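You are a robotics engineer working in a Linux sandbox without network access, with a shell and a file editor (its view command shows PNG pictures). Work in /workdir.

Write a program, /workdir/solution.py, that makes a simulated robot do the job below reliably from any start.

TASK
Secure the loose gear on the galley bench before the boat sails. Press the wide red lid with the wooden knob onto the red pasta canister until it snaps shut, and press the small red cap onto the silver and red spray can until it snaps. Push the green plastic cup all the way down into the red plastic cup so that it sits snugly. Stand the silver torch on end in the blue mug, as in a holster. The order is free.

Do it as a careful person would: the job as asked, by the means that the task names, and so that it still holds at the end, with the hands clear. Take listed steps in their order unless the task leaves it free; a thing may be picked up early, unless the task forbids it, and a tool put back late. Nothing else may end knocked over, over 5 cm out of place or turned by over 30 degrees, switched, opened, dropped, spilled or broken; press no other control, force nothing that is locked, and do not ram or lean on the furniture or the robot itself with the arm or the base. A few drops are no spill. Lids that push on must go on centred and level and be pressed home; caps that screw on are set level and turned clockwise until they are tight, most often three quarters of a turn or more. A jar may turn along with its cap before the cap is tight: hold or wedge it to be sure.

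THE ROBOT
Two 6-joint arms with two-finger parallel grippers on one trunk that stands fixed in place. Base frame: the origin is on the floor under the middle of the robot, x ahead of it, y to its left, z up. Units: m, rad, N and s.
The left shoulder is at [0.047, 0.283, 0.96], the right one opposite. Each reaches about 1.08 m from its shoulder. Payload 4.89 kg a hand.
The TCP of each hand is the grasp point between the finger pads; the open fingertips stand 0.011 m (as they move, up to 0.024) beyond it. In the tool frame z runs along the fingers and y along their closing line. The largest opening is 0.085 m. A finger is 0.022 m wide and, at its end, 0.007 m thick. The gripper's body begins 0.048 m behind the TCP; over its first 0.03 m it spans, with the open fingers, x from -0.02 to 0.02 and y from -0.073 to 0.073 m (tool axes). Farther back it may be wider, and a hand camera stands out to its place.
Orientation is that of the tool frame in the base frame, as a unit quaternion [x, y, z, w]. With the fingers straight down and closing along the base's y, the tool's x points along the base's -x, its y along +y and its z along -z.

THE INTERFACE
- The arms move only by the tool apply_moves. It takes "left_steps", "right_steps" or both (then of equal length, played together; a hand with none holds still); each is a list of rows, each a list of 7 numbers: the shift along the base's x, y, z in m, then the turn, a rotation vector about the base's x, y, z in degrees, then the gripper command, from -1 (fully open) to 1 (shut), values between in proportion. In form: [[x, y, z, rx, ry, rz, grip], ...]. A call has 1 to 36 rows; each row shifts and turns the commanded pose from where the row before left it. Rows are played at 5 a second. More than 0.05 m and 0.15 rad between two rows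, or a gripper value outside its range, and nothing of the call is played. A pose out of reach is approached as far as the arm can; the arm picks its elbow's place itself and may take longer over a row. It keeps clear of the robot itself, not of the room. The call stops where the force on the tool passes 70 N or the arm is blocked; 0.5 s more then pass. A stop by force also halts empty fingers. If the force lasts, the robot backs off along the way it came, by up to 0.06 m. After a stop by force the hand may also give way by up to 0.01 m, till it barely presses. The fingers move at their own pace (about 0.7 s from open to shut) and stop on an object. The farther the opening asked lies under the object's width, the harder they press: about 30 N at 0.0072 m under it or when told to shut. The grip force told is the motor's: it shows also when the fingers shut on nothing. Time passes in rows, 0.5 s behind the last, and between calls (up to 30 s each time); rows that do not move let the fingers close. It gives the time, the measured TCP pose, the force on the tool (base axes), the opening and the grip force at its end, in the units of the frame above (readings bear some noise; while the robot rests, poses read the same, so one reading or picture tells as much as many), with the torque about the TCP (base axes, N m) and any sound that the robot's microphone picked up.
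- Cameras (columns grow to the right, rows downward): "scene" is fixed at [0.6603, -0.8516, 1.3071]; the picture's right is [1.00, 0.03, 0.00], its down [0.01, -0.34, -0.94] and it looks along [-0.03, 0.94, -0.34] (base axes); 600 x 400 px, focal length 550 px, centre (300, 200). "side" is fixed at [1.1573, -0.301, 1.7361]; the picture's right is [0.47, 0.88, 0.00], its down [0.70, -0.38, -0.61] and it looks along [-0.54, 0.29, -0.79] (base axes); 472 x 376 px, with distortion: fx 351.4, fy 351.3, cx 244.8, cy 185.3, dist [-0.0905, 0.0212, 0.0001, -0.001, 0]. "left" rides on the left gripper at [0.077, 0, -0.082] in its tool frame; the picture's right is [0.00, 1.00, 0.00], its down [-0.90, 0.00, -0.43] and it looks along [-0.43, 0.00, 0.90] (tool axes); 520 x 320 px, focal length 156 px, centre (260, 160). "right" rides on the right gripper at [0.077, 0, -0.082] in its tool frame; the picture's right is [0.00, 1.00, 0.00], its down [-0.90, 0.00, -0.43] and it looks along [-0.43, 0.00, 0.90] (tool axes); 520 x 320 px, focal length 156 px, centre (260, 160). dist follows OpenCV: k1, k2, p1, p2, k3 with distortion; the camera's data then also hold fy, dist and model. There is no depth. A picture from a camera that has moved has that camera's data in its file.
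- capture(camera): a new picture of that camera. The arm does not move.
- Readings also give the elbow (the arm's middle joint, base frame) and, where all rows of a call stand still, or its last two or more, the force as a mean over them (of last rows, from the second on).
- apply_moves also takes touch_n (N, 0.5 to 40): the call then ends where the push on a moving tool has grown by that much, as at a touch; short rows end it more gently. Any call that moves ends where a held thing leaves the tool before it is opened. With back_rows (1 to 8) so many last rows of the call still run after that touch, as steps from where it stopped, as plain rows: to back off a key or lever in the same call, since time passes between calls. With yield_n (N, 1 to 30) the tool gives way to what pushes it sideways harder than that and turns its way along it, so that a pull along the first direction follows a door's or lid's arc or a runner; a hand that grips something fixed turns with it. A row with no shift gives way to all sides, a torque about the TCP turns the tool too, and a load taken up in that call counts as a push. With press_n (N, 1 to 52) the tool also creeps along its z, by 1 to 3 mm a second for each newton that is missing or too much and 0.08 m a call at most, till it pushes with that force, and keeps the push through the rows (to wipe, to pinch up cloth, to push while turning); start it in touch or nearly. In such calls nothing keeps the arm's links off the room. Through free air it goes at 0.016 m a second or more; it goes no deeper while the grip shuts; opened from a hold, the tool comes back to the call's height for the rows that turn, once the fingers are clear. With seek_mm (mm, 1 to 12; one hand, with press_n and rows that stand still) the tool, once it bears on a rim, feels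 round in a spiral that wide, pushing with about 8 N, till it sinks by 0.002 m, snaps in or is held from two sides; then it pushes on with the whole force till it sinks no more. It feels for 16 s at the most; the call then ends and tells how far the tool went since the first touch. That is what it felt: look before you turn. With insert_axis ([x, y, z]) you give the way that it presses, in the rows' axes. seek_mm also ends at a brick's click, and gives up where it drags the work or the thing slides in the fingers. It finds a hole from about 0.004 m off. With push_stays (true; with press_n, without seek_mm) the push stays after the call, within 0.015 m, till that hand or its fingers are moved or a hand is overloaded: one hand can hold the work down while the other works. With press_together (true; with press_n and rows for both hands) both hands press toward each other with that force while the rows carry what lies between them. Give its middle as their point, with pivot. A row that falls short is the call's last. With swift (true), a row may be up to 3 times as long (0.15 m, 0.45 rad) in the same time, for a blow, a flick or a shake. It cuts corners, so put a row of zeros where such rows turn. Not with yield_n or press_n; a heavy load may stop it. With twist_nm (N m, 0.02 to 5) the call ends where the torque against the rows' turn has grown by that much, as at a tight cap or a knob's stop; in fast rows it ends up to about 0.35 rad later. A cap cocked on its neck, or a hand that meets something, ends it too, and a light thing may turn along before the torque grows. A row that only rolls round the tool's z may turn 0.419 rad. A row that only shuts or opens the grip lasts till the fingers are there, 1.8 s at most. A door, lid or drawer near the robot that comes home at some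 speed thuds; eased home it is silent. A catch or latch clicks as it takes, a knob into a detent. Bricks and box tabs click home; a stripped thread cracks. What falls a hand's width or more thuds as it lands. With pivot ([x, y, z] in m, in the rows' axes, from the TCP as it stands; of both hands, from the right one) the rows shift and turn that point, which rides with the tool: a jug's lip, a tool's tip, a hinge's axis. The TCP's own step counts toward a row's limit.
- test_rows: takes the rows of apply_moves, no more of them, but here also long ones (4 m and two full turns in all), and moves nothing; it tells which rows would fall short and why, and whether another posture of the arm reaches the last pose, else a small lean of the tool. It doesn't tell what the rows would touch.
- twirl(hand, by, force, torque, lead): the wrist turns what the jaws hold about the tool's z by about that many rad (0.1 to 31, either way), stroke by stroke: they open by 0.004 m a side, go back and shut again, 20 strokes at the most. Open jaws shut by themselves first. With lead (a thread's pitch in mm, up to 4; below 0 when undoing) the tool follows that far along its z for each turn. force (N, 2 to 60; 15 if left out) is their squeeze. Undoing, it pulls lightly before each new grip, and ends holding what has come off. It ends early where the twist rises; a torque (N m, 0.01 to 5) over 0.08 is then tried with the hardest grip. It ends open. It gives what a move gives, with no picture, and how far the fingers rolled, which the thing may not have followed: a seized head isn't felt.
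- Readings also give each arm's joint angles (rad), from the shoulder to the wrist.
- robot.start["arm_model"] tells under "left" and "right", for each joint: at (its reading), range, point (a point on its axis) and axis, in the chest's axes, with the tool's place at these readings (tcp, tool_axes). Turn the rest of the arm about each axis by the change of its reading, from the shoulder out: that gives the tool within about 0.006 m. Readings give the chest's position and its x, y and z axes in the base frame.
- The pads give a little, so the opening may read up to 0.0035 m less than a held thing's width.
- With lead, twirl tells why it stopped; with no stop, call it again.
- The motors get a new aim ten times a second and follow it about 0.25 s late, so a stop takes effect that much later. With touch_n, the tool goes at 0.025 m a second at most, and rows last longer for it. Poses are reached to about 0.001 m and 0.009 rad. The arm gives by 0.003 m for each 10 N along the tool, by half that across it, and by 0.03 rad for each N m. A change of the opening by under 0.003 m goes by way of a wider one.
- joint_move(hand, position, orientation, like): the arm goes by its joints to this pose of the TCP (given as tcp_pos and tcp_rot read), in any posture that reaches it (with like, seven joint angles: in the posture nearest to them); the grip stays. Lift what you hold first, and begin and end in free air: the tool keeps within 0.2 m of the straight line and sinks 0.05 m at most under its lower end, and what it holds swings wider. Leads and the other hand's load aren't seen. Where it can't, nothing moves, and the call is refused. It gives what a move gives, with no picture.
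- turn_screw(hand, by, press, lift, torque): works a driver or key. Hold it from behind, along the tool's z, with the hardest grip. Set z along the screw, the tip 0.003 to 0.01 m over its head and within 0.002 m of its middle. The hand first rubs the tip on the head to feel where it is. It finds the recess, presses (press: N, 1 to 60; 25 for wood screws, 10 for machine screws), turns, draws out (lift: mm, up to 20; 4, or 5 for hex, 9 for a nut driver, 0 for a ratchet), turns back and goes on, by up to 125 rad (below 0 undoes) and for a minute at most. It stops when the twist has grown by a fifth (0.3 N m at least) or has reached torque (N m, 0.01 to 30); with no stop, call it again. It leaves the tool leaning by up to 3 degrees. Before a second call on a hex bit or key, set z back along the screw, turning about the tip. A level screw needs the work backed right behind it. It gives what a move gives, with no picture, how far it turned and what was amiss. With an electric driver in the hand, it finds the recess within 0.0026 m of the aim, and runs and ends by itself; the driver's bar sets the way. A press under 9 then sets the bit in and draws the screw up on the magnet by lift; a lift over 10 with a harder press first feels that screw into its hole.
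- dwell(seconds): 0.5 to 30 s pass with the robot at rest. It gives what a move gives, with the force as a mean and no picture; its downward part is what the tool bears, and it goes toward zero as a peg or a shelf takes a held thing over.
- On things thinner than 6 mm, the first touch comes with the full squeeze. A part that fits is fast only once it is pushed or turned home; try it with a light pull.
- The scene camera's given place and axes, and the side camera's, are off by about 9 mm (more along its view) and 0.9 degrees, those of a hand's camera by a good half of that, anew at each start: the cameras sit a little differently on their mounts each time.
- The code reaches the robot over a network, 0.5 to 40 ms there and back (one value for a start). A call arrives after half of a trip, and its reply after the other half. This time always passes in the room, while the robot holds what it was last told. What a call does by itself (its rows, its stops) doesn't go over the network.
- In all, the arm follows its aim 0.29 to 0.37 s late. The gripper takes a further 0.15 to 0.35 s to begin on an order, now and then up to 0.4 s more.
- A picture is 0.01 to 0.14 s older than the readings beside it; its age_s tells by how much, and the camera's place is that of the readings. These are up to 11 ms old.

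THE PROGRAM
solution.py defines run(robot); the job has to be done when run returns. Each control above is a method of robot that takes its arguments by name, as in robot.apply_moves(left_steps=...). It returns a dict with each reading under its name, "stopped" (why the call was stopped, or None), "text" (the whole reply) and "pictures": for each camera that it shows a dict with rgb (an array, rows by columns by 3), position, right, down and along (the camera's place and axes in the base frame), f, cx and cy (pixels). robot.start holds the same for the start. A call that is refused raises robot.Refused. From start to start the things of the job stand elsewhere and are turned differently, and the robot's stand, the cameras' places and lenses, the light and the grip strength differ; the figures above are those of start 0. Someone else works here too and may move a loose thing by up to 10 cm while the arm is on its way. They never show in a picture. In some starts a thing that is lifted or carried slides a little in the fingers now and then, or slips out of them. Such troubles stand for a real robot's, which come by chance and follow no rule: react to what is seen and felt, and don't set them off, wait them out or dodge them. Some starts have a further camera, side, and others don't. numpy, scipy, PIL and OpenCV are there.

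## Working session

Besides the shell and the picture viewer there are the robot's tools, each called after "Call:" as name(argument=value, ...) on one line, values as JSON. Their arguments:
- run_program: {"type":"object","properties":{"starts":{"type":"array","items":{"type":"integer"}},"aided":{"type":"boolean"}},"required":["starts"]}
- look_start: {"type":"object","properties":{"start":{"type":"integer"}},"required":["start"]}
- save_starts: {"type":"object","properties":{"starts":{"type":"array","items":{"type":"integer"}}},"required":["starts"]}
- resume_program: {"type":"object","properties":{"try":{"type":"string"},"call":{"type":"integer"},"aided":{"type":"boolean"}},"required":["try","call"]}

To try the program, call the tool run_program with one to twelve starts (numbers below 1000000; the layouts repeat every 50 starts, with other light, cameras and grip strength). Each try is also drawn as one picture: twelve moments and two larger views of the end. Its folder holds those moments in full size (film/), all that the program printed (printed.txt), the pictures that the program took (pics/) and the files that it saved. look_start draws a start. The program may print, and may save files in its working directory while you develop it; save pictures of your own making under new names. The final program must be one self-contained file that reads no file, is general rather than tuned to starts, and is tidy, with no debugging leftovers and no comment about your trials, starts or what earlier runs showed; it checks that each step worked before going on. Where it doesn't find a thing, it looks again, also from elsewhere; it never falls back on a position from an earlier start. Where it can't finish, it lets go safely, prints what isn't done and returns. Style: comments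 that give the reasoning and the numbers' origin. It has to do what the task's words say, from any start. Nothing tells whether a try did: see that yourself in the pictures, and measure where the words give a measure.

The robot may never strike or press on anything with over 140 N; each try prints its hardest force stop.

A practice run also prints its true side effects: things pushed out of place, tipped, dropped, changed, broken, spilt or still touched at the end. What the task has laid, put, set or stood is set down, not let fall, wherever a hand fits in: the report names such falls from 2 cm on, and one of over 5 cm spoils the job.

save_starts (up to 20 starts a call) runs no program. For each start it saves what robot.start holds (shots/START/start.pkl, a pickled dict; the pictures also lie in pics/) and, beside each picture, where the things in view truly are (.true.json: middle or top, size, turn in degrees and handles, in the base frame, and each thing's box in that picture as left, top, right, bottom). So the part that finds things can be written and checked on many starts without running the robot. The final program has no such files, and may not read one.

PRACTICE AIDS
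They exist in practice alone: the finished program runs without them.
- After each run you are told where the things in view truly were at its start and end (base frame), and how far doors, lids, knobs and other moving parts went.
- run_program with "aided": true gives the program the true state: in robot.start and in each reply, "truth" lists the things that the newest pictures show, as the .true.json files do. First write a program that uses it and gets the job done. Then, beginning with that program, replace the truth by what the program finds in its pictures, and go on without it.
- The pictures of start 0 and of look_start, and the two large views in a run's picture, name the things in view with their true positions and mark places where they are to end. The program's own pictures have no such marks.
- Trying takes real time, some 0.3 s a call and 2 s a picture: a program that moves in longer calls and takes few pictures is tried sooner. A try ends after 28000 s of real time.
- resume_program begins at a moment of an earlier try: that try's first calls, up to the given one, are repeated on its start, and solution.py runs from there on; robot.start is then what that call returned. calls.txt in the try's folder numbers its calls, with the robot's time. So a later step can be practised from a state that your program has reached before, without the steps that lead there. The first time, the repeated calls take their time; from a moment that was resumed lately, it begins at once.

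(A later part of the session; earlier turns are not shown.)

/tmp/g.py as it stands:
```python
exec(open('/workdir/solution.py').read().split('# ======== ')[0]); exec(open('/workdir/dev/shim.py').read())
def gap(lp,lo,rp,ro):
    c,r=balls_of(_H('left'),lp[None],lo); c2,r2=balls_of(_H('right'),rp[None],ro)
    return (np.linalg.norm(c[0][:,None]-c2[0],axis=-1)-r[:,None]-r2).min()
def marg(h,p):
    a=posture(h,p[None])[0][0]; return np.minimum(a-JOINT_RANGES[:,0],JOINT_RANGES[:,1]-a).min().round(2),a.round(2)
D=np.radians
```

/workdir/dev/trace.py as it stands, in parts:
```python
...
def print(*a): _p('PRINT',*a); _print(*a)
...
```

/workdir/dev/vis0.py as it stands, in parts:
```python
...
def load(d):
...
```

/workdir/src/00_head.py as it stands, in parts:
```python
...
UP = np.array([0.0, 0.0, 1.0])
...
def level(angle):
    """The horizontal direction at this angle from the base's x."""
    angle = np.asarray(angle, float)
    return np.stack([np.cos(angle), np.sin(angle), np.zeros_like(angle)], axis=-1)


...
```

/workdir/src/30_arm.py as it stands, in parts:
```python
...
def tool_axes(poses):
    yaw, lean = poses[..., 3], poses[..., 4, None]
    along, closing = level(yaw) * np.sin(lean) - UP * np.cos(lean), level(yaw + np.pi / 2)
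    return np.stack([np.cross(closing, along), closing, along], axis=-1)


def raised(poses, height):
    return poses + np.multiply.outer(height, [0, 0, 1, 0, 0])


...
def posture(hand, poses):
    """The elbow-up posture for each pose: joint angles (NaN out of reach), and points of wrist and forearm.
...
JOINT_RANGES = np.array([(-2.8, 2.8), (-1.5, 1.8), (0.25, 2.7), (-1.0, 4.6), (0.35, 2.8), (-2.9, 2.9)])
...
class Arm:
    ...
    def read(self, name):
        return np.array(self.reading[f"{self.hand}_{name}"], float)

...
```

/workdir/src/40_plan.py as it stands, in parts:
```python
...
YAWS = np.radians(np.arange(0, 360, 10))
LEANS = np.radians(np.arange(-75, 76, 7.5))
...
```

```bash
cd /workdir; cat > /tmp/k5.py <<'E'
exec(open('/tmp/g.py').read())
import pickle,glob
def mg(h,poses):
    a=posture(h,poses)[0]; return np.nan_to_num(np.minimum(a-JOINT_RANGES[:,0],JOINT_RANGES[:,1]-a),nan=-1).min(axis=1)
seen=set()
for d in sorted(glob.glob('runs/05[345]_start*')):
    s=int(d.split('start')[1])%50
    if s in seen: continue
    try: L=pickle.load(open(d+'/log.pkl','rb'))[0]
    except Exception: continue
    seen.add(s); cl=None; cups=[]
    for e in L[:24]:
        for t in e[2].get('truth') or []:
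            if t['name']=='dish cloth': cl=t['centre']
            if t['name']=='plastic cup': cups.append(t['centre'])
    if cl is None or not cups: continue
    cups=np.array(cups); c=cups[np.linalg.norm(cups-cl,axis=1).argmin()]
    if np.linalg.norm((c-cl)[:2])>.13: continue
    out=[]
    for lean in (0,7.5,15):
        best=-1
        for side in (1,-1):
            P=np.array([(*(np.array([*c[:2],.915])-side*.033*level(y+np.pi/2)),y,D(lean)) for y in YAWS])
            best=max(best,np.minimum(mg('left',P),mg('left',raised(P,.08))).max())
        out.append(round(best,2))
    P=np.array([(*cl[:2],.9,y,l) for y in YAWS for l in LEANS])
    r=[np.degrees(P[(mg('right',P)>0)&(mg('right',raised(P,h))>0),4].__abs__().min(initial=9)).round() for h in (0,.12,.24,.36)]
    print(s,'*' if s in(0,7,12,22,24,37,42,44,49) else ' ',c[:2],cl[:2],out,r)
E
python3 /tmp/k5.py | sed 's/np.float64//g; s/[()]//g' | sort -n
```

```text
24 * [0.865 0.201] [0.84, 0.181] [0.6, 0.7, 0.84] [22.0, 30.0, 38.0, 53.0]
28   [0.836 0.169] [0.89, 0.231] [0.7, 0.79, 0.92] [45.0, 53.0, 68.0, 516.0]
29   [0.782 0.169] [0.84, 0.231] [0.93, 1.0, 1.12] [30.0, 38.0, 53.0, 68.0]
30   [0.919 0.104] [0.89, 0.181] [-1, 0.1, 0.38] [38.0, 38.0, 53.0, 68.0]
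32   [0.846 0.252] [0.94, 0.231] [0.76, 0.84, 0.97] [516.0, 516.0, 516.0, 516.0]
34   [0.841 0.128] [0.84, 0.231] [0.61, 0.7, 0.84] [30.0, 38.0, 53.0, 68.0]
35   [1.002 0.187] [0.94, 0.231] [-1, -1, -1] [516.0, 516.0, 516.0, 516.0]
37 * [0.788 0.23 ] [0.84, 0.181] [0.98, 1.05, 1.16] [22.0, 30.0, 38.0, 53.0]
38   [0.81  0.198] [0.89, 0.281] [0.86, 0.93, 1.06] [516.0, 516.0, 516.0, 516.0]
41   [0.812 0.135] [0.89, 0.231] [0.76, 0.84, 0.97] [45.0, 53.0, 68.0, 516.0]
42 * [0.841 0.255] [0.89, 0.231] [0.79, 0.87, 0.99] [45.0, 53.0, 68.0, 516.0]
44 * [0.916 0.229] [0.89, 0.231] [0.32, 0.45, 0.63] [45.0, 53.0, 68.0, 516.0]
45   [0.925 0.111] [0.84, 0.181] [-1, 0.05, 0.36] [22.0, 30.0, 38.0, 53.0]
48   [0.806 0.18 ] [0.89, 0.181] [0.85, 0.93, 1.05] [38.0, 38.0, 53.0, 68.0]
49 * [0.872 0.239] [0.89, 0.231] [0.62, 0.71, 0.85] [45.0, 53.0, 68.0, 516.0]
```

```bash
cd /workdir && mkdir -p /tmp/src_057 && cp src/*.py /tmp/src_057/ && diff /tmp/src_055/60_galley.py src/60_galley.py; diff /tmp/src_055/40_plan.py src/40_plan.py; cat dev/sub.py
cat > /tmp/k6.py <<'E'
exec(open('/tmp/g.py').read())
for P in [(.5,.25,1.39),(.52,.25,1.39),(.52,.22,1.38),(.55,.25,1.37)]:
  for py in (45,):
      lp=np.array([*P,D(py-180),0]); foot=lp[:3]+tool_axes(lp)@[0,-.026,.055]; u=level(D(py))
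      g=[];m=[marg('left',lp)[0]];lo=[]
      for out,up in [(-.015,-.115),(.17,-.115),(.22,0),(.08,.1),(.08,.18),(.095,.23),(.095,.29),(.2,.29)]:
        rp=np.array([*(foot-out*u+up*UP),D(py),D(90)]); m.append(marg('right',rp)[0]); g.append(gap(lp,.005,rp,0)); w=posture('right',rp[None])[1][0]; lo.append(w[w[:,2].argmin()].round(2))
      print(P,py,np.round(g,3),np.round(m,2),lo[:3])
      M=np.array([1,-1,1,-1,1]); lp=lp*M; foot=lp[:3]+tool_axes(lp)@[0,-.026,.055]; u=level(D(-py))
      print('  mirrored',[(marg('left',rp)[0],gap(rp,0,lp,.005).round(3)) for out,up in [(-.015,-.115),(.22,0),(.08,.18),(.095,.29)] for rp in [np.array([*(foot-out*u+up*UP),D(-py),D(90)])]])
E
python3 /tmp/k6.py | sed 's/np.float64//g; s/array//g'; python3 - <<'E'
import json,glob
for s in (0,7,12,22):
    for f in glob.glob('/workdir/shots/%d/pics/*side*.true.json'%s)[:1] or glob.glob('/workdir/shots/%d/pics/*scene*.true.json'%s)[:1]:
        T=json.load(open(f)); T=T if isinstance(T,list) else T.get('things',T)
        print(s,[(t['name'],t.get('centre') or t.get('middle')) for t in T if t['name'] in('plastic cup','dish cloth')])
E
```

```text
6c6
< class Galley(Bench):
---
> class Galley(ClothCare):
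43a44,45
>         if self.may_catch(thing):     # only a hand that leans forward can hold it out to the other one
>             bias += poses[:, 4] < 0.2
86,87c88,94
<         self.rise(arm, arm.tcp[2] + self.headroom(job, arm.load))
<         self.measure_load(job, arm, self.look(arm))
---
>         thing, self.taken = arm.load, (arm, arm.held, arm.width)
>         self.rise(arm, arm.tcp[2] + self.headroom(job, thing))
>         view = self.look(arm)
>         self.measure_load(arm, view)
>         if self.may_catch(thing) and not cloth_stayed(thing.foot, self.views[job.kind], [view]):
>             self.caught = self.cloth_moved = True
>         self.free_load()
106,107c113
<         arm.set_opening(0)
<         if abs(arm.opening - job.width) > 0.006:
---
>         if not arm.clasp(self.things[job.kind], job.width):
111,129c117
<         # The fingers have drawn it into their middle plane.
<         arm.hold(self.things.pop(job.kind))
<         arm.held = Thing(job.kind, arm.held.foot * [1, 0, 1], unit(arm.held.axis * [1, 0, 1]))
< 
<     def measure_load(self, job, arm, view):
<         """Sees whether the load has slid or swung in the fingers."""
<         if abs(arm.opening - job.width) > 0.012:
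<             raise Trouble(f"the {job.kind.name} has slipped out of the fingers")
<         load, (x, y, z) = arm.load, arm.tool.T
<         # Between the pads it can only swing about the closing line and slide across it, mostly down.
<         freedom = block_diag([0.004 * x, 0.001 * y, 0.004 * z], [0.01 * x, 0.06 * y, 0.01 * z])
<         swings = [turn(angle * y) for angle in np.radians(np.arange(-42, 43, 6))]
<         slides = [aside * np.cross(y, UP) - down * UP
<                   for aside, down in product((-0.008, 0, 0.008), np.arange(-0.015, 0.066, 0.005))]
<         poses = [load.moved(swing, arm.tcp - swing @ arm.tcp + slide) for swing, slide in product(swings, slides)]
<         seen, sure = refit(load, poses, [view], freedom)
<         # The grasp itself tells the place better than one picture does, unless that differs by over 4 mm.
<         if sure > LIKELY and max(np.linalg.norm(seen.at(h) - load.at(h)) for h in (0, job.kind.height)) > 0.004:
<             arm.hold(seen)
---
>         del self.things[job.kind]
144c132
<             self.measure_load(job, arm, self.look(arm))
---
>             self.measure_load(arm, self.look(arm))
169c157
<                 self.measure_load(job, arm, view)
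---
>                 self.measure_load(arm, view)
173c161
<         self.measure_load(job, arm, view)
---
>         self.measure_load(arm, view)
287a276,277
>         if self.holder:
>             self.free_load()
313c303
<             if arm.held and abs(arm.opening - job.width) > 0.012:
---
>             if arm.held and arm.emptied:
350a341,342
>     if galley.cloth_moved and not galley.tidy_cloth():
>         print("Not done: put the dish cloth, which came up with the green cup, back in its place.")
132,135c132,134
< def placings(held, goal):
<     """The poses that bring a held thing into the goal's place, one for each of its square yaws."""
<     poses = np.zeros((len(square_yaws(goal)), 5))
<     poses[:, 3] = square_yaws(goal)
---
> def placings(held, goal, *yaws):
>     """The poses that bring a held thing into the goal's place, one for each of these or of all its square yaws."""
>     poses = np.outer(yaws or square_yaws(goal), [0, 0, 0, 1, 0])
def sub(f,a,b):
    import glob
    f=glob.glob('/workdir/src/%s*'%f)[0] if f[0].isdigit() else '/workdir/'+f
    s=open(f).read(); assert s.count(a)==1,(f,a,s.count(a)); open(f,'w').write(s.replace(a,b))
(0.5, 0.25, 1.39) 45 [ 0.115  0.199  0.189  0.035  0.006  0.011 -0.023  0.057] [0.51 0.94 0.66 0.71 1.11 1.   0.89 0.67 0.95] [([0.32, 0.11, 1.12]), ([ 0.19, -0.02,  1.12]), ([ 0.15, -0.06,  1.23])]
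  mirrored [((0.92), (0.115)), ((0.65), (0.189)), ((1.05), (0.006)), ((0.73), (0.011))]
(0.52, 0.25, 1.39) 45 [ 0.115  0.199  0.189  0.035  0.006  0.01  -0.023  0.057] [0.45 0.95 0.67 0.72 1.15 0.98 0.86 0.64 0.94] [([0.34, 0.11, 1.12]), ([ 0.21, -0.02,  1.12]), ([ 0.17, -0.06,  1.23])]
  mirrored [((0.93), (0.115)), ((0.67), (0.189)), ((1.02), (0.006)), ((0.69), (0.011))]
(0.52, 0.22, 1.38) 45 [ 0.115  0.199  0.189  0.035  0.006  0.014 -0.018  0.063] [0.47 0.89 0.59 0.63 1.17 1.09 0.98 0.77 1.04] [([0.34, 0.08, 1.11]), ([ 0.21, -0.05,  1.11]), ([ 0.17, -0.09,  1.23])]
  mirrored [((0.88), (0.115)), ((0.59), (0.189)), ((1.13), (0.006)), ((0.82), (0.011))]
(0.55, 0.25, 1.37) 45 [ 0.115  0.199  0.189  0.035  0.006  0.01  -0.023  0.057] [0.46 0.93 0.69 0.71 1.18 0.99 0.89 0.67 0.98] [([0.37, 0.11, 1.1 ]), ([ 0.24, -0.02,  1.1 ]), ([ 0.2 , -0.06,  1.22])]
  mirrored [((0.91), (0.115)), ((0.67), (0.189)), ((1.03), (0.006)), ((0.72), (0.011))]
0 [('plastic cup', [0.903, 0.277, 0.911])]
7 [('plastic cup', [0.907, 0.169, 0.911]), ('plastic cup', [0.701, -0.112, 0.91]), ('dish cloth', [0.84, 0.181, 0.862])]
12 [('plastic cup', [0.904, 0.285, 0.911])]
22 [('plastic cup', [0.84, 0.209, 0.911]), ('plastic cup', [0.73, -0.13, 0.91])]
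```

```bash
cd /workdir; ls; wc -l src/*.py; cat build.sh exp.sh; cat src/00_head.py src/30_arm.py src/40_plan.py
```

```text
build.sh
crop.py
dev
exp.sh
hand.py
mont.py
pics
runs
shots
show.py
solution.py
src
start0
sum.py
summ.py
tr.sh
v
   53 src/00_head.py
  127 src/10_things.py
  403 src/20_vision.py
  196 src/30_arm.py
  140 src/40_plan.py
  214 src/50_bench.py
  135 src/55_cloth.py
  345 src/60_galley.py
 1613 total
#!/bin/bash
cd /workdir; cat src/*.py > solution.py
[ "$1" = final ] || cat dev/trace.py >> solution.py
python3 -m pyflakes solution.py 2>/dev/null | head; python3 -c "import ast;ast.parse(open('solution.py').read())"; wc -l solution.py
#!/bin/bash
cd /workdir; cat src/*.py dev/shim.py - > solution.py
"""Secure the loose gear on the galley bench: two snap lids, two cups and a torch.

Every thing of the job is a solid of revolution of known profile.  The hand
cameras find the things by their outlines, and the same outlines calibrate the
cameras' mounts.  Each step then chooses a hand and a grasp that reach and keep
clear, looks again on the way in, measures the thing in the fingers, sets it
down by touch and presses it home.

Units are m, rad and N; places are in the base frame.
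"""
from contextlib import suppress
from dataclasses import dataclass
from itertools import islice, product

import cv2
import numpy as np
from scipy import ndimage
from scipy.linalg import block_diag
from scipy.spatial.transform import Rotation

BENCH = 0.86                      # height of the bench top
FULL_OPENING = 0.085
UP = np.array([0.0, 0.0, 1.0])
HANDS = ("left", "right")


def unit(v):
    return v / np.maximum(np.linalg.norm(v, axis=-1, keepdims=True), 1e-9)


def dot(a, b):
    return np.sum(a * b, axis=-1)


def ramp(x, low, high):
    """0 below low, 1 above high and linear between."""
    return np.clip((x - low) / (high - low), 0.0, 1.0)


def turn(rotation_vector):
    return Rotation.from_rotvec(rotation_vector).as_matrix()


def level(angle):
    """The horizontal direction at this angle from the base's x."""
    angle = np.asarray(angle, float)
    return np.stack([np.cos(angle), np.sin(angle), np.zeros_like(angle)], axis=-1)


def bearing(v):
    return np.arctan2(v[1], v[0])


# ---------------------------------------------------------------- the arms
#
# The fingers always close along a level line, so a pose is (x, y, z, yaw, lean): the fingers
# point down, leaning toward the yaw, and the camera rides on the side away from the yaw.

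class Trouble(Exception):
    """A step did not go as planned, and has to be begun again from a fresh look."""


def tool_axes(poses):
    yaw, lean = poses[..., 3], poses[..., 4, None]
    along, closing = level(yaw) * np.sin(lean) - UP * np.cos(lean), level(yaw + np.pi / 2)
    return np.stack([np.cross(closing, along), closing, along], axis=-1)


def raised(poses, height):
    return poses + np.multiply.outer(height, [0, 0, 1, 0, 0])


def between(start, end, shares):
    return start + np.multiply.outer(shares, end - start)


def posture(hand, poses):
    """The elbow-up posture for each pose: joint angles (NaN out of reach), and points of wrist and forearm.

    The lengths are those of robot.start["arm_model"].  The left arm mirrors the right one.
    """
    mirror = np.array([1, -1 if hand == "left" else 1, 1])
    base, upper, fore, offset = np.array([0.06, -0.42, 0.96]), 0.425, 0.392, 0.134
    tool = tool_axes(poses) * mirror[:, None]
    x, z = tool[..., 0], tool[..., 2]
    wrist = poses[:, :3] * mirror - 0.242 * z - base
    with np.errstate(invalid="ignore"):
        swing = np.arctan2(wrist[:, 1], wrist[:, 0]) - np.arcsin(offset / np.hypot(wrist[:, 0], wrist[:, 1]))
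        ahead, side = level(swing), level(swing + np.pi / 2)
        link = unit(np.cross(z, side))
        knuckle = wrist - 0.1 * link
        out, up = dot(knuckle, ahead), knuckle[:, 2]
        elbow = np.arccos((out ** 2 + up ** 2 - upper ** 2 - fore ** 2) / (2 * upper * fore))
    shoulder = np.arctan2(out, up) - np.arctan2(fore * np.sin(elbow), upper + fore * np.cos(elbow))
    pitch = (shoulder + elbow + np.arctan2(link[:, 2], dot(link, ahead)) + 1.3) % (2 * np.pi) - 1.3
    roll = np.arctan2(-dot(x, np.cross(z, link)), -dot(x, link))
    angles = np.c_[swing, shoulder, elbow, pitch, np.arccos(dot(z, side)), roll]
    bend, end = upper * (np.sin(shoulder)[:, None] * ahead + np.cos(shoulder)[:, None] * UP), knuckle - offset * side
    points = np.stack([wrist, knuckle, (knuckle + end) / 2, *between(end, bend, [0, 0.16, 0.32, 0.5])], axis=1)
    return angles, np.nan_to_num((points + base) * mirror)


# The joints' ranges, less 0.15 rad; the elbow and the wrist's middle joint keep off their dead points.
JOINT_RANGES = np.array([(-2.8, 2.8), (-1.5, 1.8), (0.25, 2.7), (-1.0, 4.6), (0.35, 2.8), (-2.9, 2.9)])
WRIST_RADIUS = 0.062
# The hand as balls (x, y, z, radius) in the tool frame: links, palm, body, camera and its rod.
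HAND_BALLS = np.array([(0, 0.053, -0.058, 0.022), (0, -0.053, -0.058, 0.022), (0, 0.035, -0.088, 0.026),
                       (0, -0.035, -0.088, 0.026), (0, 0, -0.075, 0.025), (0, 0, -0.12, 0.042), (0, 0, -0.18, 0.045),
                       (0.083, 0, -0.094, 0.026), (0.05, 0, -0.12, 0.022), (-0.038, 0, -0.105, 0.024)])


def finger_balls(opening):
    tip = finger_reach(opening)
    return np.array([(0, side * (opening / 2 + out), tip - back, radius) for side in (1, -1)
                     for out, back, radius in ((0.003, 0.01, 0.011), (0.008, 0.028, 0.013), (0.014, 0.046, 0.017))])


class Arm:
    """One arm with its camera and what it holds."""

    def __init__(self, robot, hand):
        self.robot, self.hand = robot, hand
        self.reading = robot.start
        self.grip = -1.0
        self.held = None              # the thing in the fingers, in the tool frame
        self.width = 0.0              # how wide it is where they hold it
        self.heard = ""               # the sounds since this was last cleared
        self.camera = Camera(robot.start["pictures"][hand], self.tcp, self.tool)

    def read(self, name):
        return np.array(self.reading[f"{self.hand}_{name}"], float)

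    @property
    def tcp(self):
        return self.read("tcp_pos")

    @property
    def tool(self):
        return Rotation.from_quat(self.read("tcp_rot")).as_matrix()

    @property
    def opening(self):
        return float(np.clip(self.read("gripper_width"), 0, FULL_OPENING))

    @property
    def pose(self):
        tool = self.tool
        yaw = bearing(tool[:, 1]) - np.pi / 2
        return np.array([*self.tcp, yaw, np.arctan2(tool[:, 2] @ level(yaw), -tool[2, 2])])

    @property
    def load(self):
        """The held thing in the base frame."""
        return self.held.moved(self.tool, self.tcp)

    @property
    def emptied(self):
        """Whether the load has left the fingers: they no longer stand at its width."""
        return abs(self.opening - self.width) > 0.012

    @property
    def safe_height(self):
        """The TCP's height at which the hand and its load clear the capped can, the tallest thing."""
        hang = self.tcp[2] - self.load.surface()[:, 2].min() if self.held else 0.0
        return BENCH + 0.21 + max(hang, 0.05)

    def hold(self, thing):
        self.held = thing.moved(self.tool.T, -self.tool.T @ self.tcp)

    def clasp(self, thing, width):
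        """Shuts the fingers on a thing; gives whether they stopped at its width, and so hold it."""
        self.set_opening(0)
        if abs(self.opening - width) > 0.006:
            return False
        # The fingers have drawn it into their middle plane.
        self.hold(thing)
        self.held, self.width = Thing(thing.kind, self.held.foot * [1, 0, 1], unit(self.held.axis * [1, 0, 1])), width
        return True

    def send(self, rows, **options):
        """Plays rows of (shift, turn); gives why they were stopped, or None."""
        steps = [[*map(float, row), self.grip] for row in rows]
        self.reading = self.robot.apply_moves(**{f"{self.hand}_steps": steps}, **options)
        self.heard += str(self.reading.get("heard", ""))
        return self.reading["stopped"]

    def follow(self, poses, **options):
        """Goes from the measured pose through these, one to a row; gives why it was stopped, or None."""
        places = np.vstack([self.tcp, poses[:, :3]])
        tools = Rotation.from_matrix(np.concatenate([self.tool[None], tool_axes(poses)]))
        rows = np.c_[np.diff(places, axis=0), (tools[1:] * tools[:-1].inv()).as_rotvec(degrees=True)]
        for first in range(0, len(rows), 36):
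            stopped = self.send(rows[first:first + 36], **options)
            if stopped:
                return stopped
        return None

    def path(self, corners):
        """Poses along straight legs through the corners.  Each leg is eased, so that it ends true."""
        start = self.pose
        start[3] += 2 * np.pi * np.round((corners[0][3] - start[3]) / (2 * np.pi))
        legs = []
        for end in corners:
            # The fastest row stays within four fifths of a row's limits, 0.05 m and 0.15 rad.
            size = max(np.linalg.norm((end - start)[:3]) / 0.04, np.linalg.norm((end - start)[3:]) / 0.11)
            speeds = np.ones(2 + int(np.ceil(size)))
            for k, share in ((1, 0.67), (0, 0.33)):
                speeds[k] = speeds[-1 - k] = share
            if size > 0.01:
                legs.append(between(start, end, np.cumsum(speeds) / speeds.sum()))
            start = end
        return np.vstack(legs + [start])

    def move(self, *corners, guard=None):
        """Goes through the corners.  With a guard (N) it goes slowly, and a touch is trouble."""
        for _ in range(3):
            stopped = self.follow(self.path(corners), **({"touch_n": guard} if guard else {}))
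            if stopped and "left the tool" in stopped and self.held is None:
                continue                      # said of a thing that has only been pressed
            if stopped:
                raise Trouble(f"the {self.hand} arm was stopped: {stopped}")
            break
        if np.linalg.norm(self.tcp - corners[-1][:3]) > 0.015:
            raise Trouble(f"the {self.hand} arm fell short")

    def settle(self, pose):
        """Takes out the last millimetres."""
        for _ in range(3):
            if np.linalg.norm(self.tcp - pose[:3]) > 0.0007:
                self.move(pose, guard=4)

    def push(self, depth, force, step):
        """Goes straight down by steps till the push has grown by the force; gives whether it met anything."""
        count = int(np.clip(np.ceil(depth / step), 1, 36))
        stopped = self.send([(0, 0, -depth / count, 0, 0, 0)] * count, touch_n=force)
        if stopped and "left the tool" in stopped:
            raise Trouble(f"the {self.hand} hand lost its hold")
        # A weak grip slides before it gives the whole force.
        return bool(stopped) or self.read("wrist_force")[2] > 4

    def seek(self):
        """Feels round on a rim, 5 mm wide, till the load sinks."""
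        self.send(np.zeros((5, 6)), press_n=12, seek_mm=5, insert_axis=[0, 0, -1])

    def set_opening(self, opening):
        self.grip = float(np.clip(1 - 2 * opening / FULL_OPENING, -1, 1))
        self.send(np.zeros((1, 6)))           # such a row lasts till the fingers are there


# ---------------------------------------------------------------- choosing poses

@dataclass(frozen=True)
class Job:
    """A thing to be put on or into another.  Heights count from each one's foot."""
    text: str
    kind: Kind
    target: Kind
    seat: float           # the height on the target where the thing's foot ends
    hold: float           # the height where the fingers take the thing
    width: float          # how wide it is there
    room: float           # how far below that the fingertips may reach
    opening: float        # of the fingers, on their way in and out
    push: float           # the force that brings it home
    lead: float           # how far above its seat the target already guides it
    fit: str              # "snap", "snug" or "loose"
    tips: tuple = None    # for pressing on top of a lid: the fingers' opening and the height they meet


# The torch stands on its wide head, and is held just behind its switch, where its weight
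# twists it least in the fingers.
JOBS = [
    Job("press the wide lid onto the pasta canister", LID, CANISTER, seat=0.1215, hold=0.038, width=0.021,
        room=0.0115, opening=0.06, push=15, lead=0.008, fit="snap", tips=(0.045, 0.023)),
    Job("press the cap onto the spray can", CAP, CAN, seat=0.13, hold=0.026, width=0.066,
        room=0.02, opening=FULL_OPENING, push=22, lead=0.008, fit="snap", tips=(0.01, 0.046)),
    Job("stand the torch in the mug", TORCH, MUG, seat=0.004, hold=0.106, width=0.028,
        room=0.022, opening=0.07, push=2.5, lead=0.03, fit="loose"),
    Job("push the green cup into the red cup", GREEN_CUP, RED_CUP, seat=0.0445, hold=0.092, width=0.0735,
        room=0.03, opening=FULL_OPENING, push=18, lead=0.052, fit="snug"),
]
YAWS = np.radians(np.arange(0, 360, 10))
LEANS = np.radians(np.arange(-75, 76, 7.5))


def strain(hand, poses, opening, things, clutter, held=None, handled=()):
    """How ill each pose suits the arm: 0 is easy, infinite is out of reach or in collision.

    held is a thing in the tool frame.  The things in handled stand in for those of their
    kinds; the fingers and the held thing may touch them, and the hand may come closer.
    """
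    angles, wrist = posture(hand, poses)
    margins = np.nan_to_num(np.minimum(angles - JOINT_RANGES[:, 0], JOINT_RANGES[:, 1] - angles), nan=-1).min(axis=1)
    balls = [HAND_BALLS, finger_balls(opening)]
    if held:
        balls.append(np.pad(held.surface(), ((0, 0), (0, 1))))
    balls = np.vstack(balls)
    centres = np.concatenate([wrist, poses[:, None, :3] + balls[:, :3] @ tool_axes(poses).transpose(0, 2, 1)], axis=1)
    radii = np.append([WRIST_RADIUS] * wrist.shape[1], balls[:, 3])
    body = wrist.shape[1] + len(HAND_BALLS)
    gaps = (centres[:, :body, 2] - radii[:body] - BENCH).min(axis=1)
    for thing in things:
        if all(thing.kind is not other.kind for other in handled):
            gaps = np.minimum(gaps, (thing.distance(centres, with_handle=True) - radii).min(axis=1))
    for thing in handled:
        gaps = np.minimum(gaps, 2 * (thing.distance(centres[:, :body], with_handle=True) - radii[:body]).min(axis=1))
    cost = ramp(margins, 0.4, 0) ** 2 + 3 * ramp(gaps, 0.035, 0) ** 2
    if clutter:
        spread = np.where(np.arange(len(radii)) < body, 0.7 * radii, radii + 0.01)[:, None]
        tops = np.array([clutter.top(centres + spread * way) for way in level(np.arange(4) * np.pi / 2)])
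        sunk = ramp((tops > BENCH) * (tops + 0.015 + radii - centres[..., 2]), 0, 0.04)
        cost += 0.5 * sunk[..., :body].max(axis=0).sum(axis=1)
        # A thing must be taken where it is, but the fingers can choose its freer sides.
        cost += 2 * sunk[..., body:body + 6].mean(axis=(0, 2)) if handled else sunk[..., body:].max(axis=(0, 2))
    return np.where((margins > 0) & (gaps > 0.003), cost, np.inf)


def highest(hand, pose, height):
    """The pose raised to a height, or as near to it as the arm reaches."""
    poses = raised(pose, np.linspace(0, max(height - pose[2], 0), 20))
    reached = np.nan_to_num(posture(hand, poses)[0][:, 2]) > JOINT_RANGES[2, 0] + 0.1
    return poses[max(np.cumprod(reached).sum() - 1, 0)]


def route(hand, start, goal, cost_of):
    """The cheapest way to a pose: straight up, across, straight down.  Gives its corners, or None.

    The last joint can't turn all round, so the yaw may have to go the long way.  At the end of
    its reach the arm may have to draw in first, and a leaning hand to straighten before it turns.
    """
    best, best_cost = None, np.inf
    nearest = np.round((start[3] - goal[3]) / (2 * np.pi))
    shoulder = np.array([0.06, 0.42 if hand == "left" else -0.42])
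    for vias, turns, rise in product(([], [0.5], [0.2, 0.8]), (0, 1, -1), (0, 0.03, 0.06, 0.1, 0.15)):
        end = goal + [0, 0, 0, 2 * np.pi * (nearest + turns), 0]
        height = max(start[2], end[2]) + rise
        first, last = highest(hand, start, height), highest(hand, end, height)
        middles = between(first, last, vias)
        middles[:, 2] = height
        offsets = middles[:, :2] - shoulder
        middles[:, :2] = shoulder + unit(offsets) * np.minimum(np.linalg.norm(offsets, axis=1, keepdims=True), 0.7)
        if len(vias) == 2:
            middles[:, 3:] = (start[3], 0), (end[3], 0)
        corners = [start, first, *middles, last, end]
        sizes = np.linalg.norm(np.diff(corners, axis=0) * [1, 1, 1, 0.12, 0.2], axis=1)
        if sizes.sum() >= best_cost or abs(end[3] - start[3]) > 7:
            continue
        poses = np.vstack([between(a, b, np.linspace(0, 1, 2 + int(size / 0.015)))
                           for a, b, size in zip(corners, corners[1:], sizes)])
        costs = cost_of(poses)
        # The arm is at the start already: if that is tight, it only must not get worse.
        leaving = np.cumprod(np.isinf(costs)).astype(bool) & (np.arange(len(poses)) < 2 + sizes[0] / 0.015)
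        cost = sizes.sum() + 0.1 * costs[~leaving].sum()
        if cost < best_cost and np.nanmax(np.abs(np.diff(posture(hand, poses)[0], axis=0))) < 1:
            best, best_cost = corners, cost
    return best


def square_yaws(thing):
    """The yaws at which the fingers close square to a thing's axis: all, if it is upright."""
    yaws = bearing(thing.axis) + YAWS
    return yaws[np.abs(level(yaws + np.pi / 2) @ thing.axis) < 0.1]


def grasps(job, thing):
    """The poses from which the fingers can take the thing."""
    point = thing.at(job.hold)
    room = job.room if thing.upright else point[2] - BENCH - 0.003
    poses = np.array([(*point, yaw, lean) for yaw, lean in product(square_yaws(thing), LEANS)])
    # Draw back till the fingertips' lower corners (a finger is 0.022 m wide) clear what lies below.
    sin, cos = np.abs(np.sin(poses[:, 4])), np.cos(poses[:, 4])
    back = np.maximum(finger_reach(job.width) - (room - 0.011 * sin) / cos, 0)
    poses[:, :3] -= back[:, None] * tool_axes(poses)[..., 2]
    return poses[back < finger_reach(job.width) - 0.004]


def in_tool(thing, pose):
    tool = tool_axes(pose)
    return thing.moved(tool.T, -tool.T @ pose[:3])


def placings(held, goal, *yaws):
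    """The poses that bring a held thing into the goal's place, one for each of these or of all its square yaws."""
    poses = np.outer(yaws or square_yaws(goal), [0, 0, 0, 1, 0])
    lean = np.arctan2(-held.axis[0], -held.axis[2]) - np.arctan2(level(poses[:, 3]) @ goal.axis, goal.axis[2])
    poses[:, 4] = (lean + np.pi) % (2 * np.pi) - np.pi
    poses[:, :3] = goal.foot - tool_axes(poses) @ held.foot
    return poses
```

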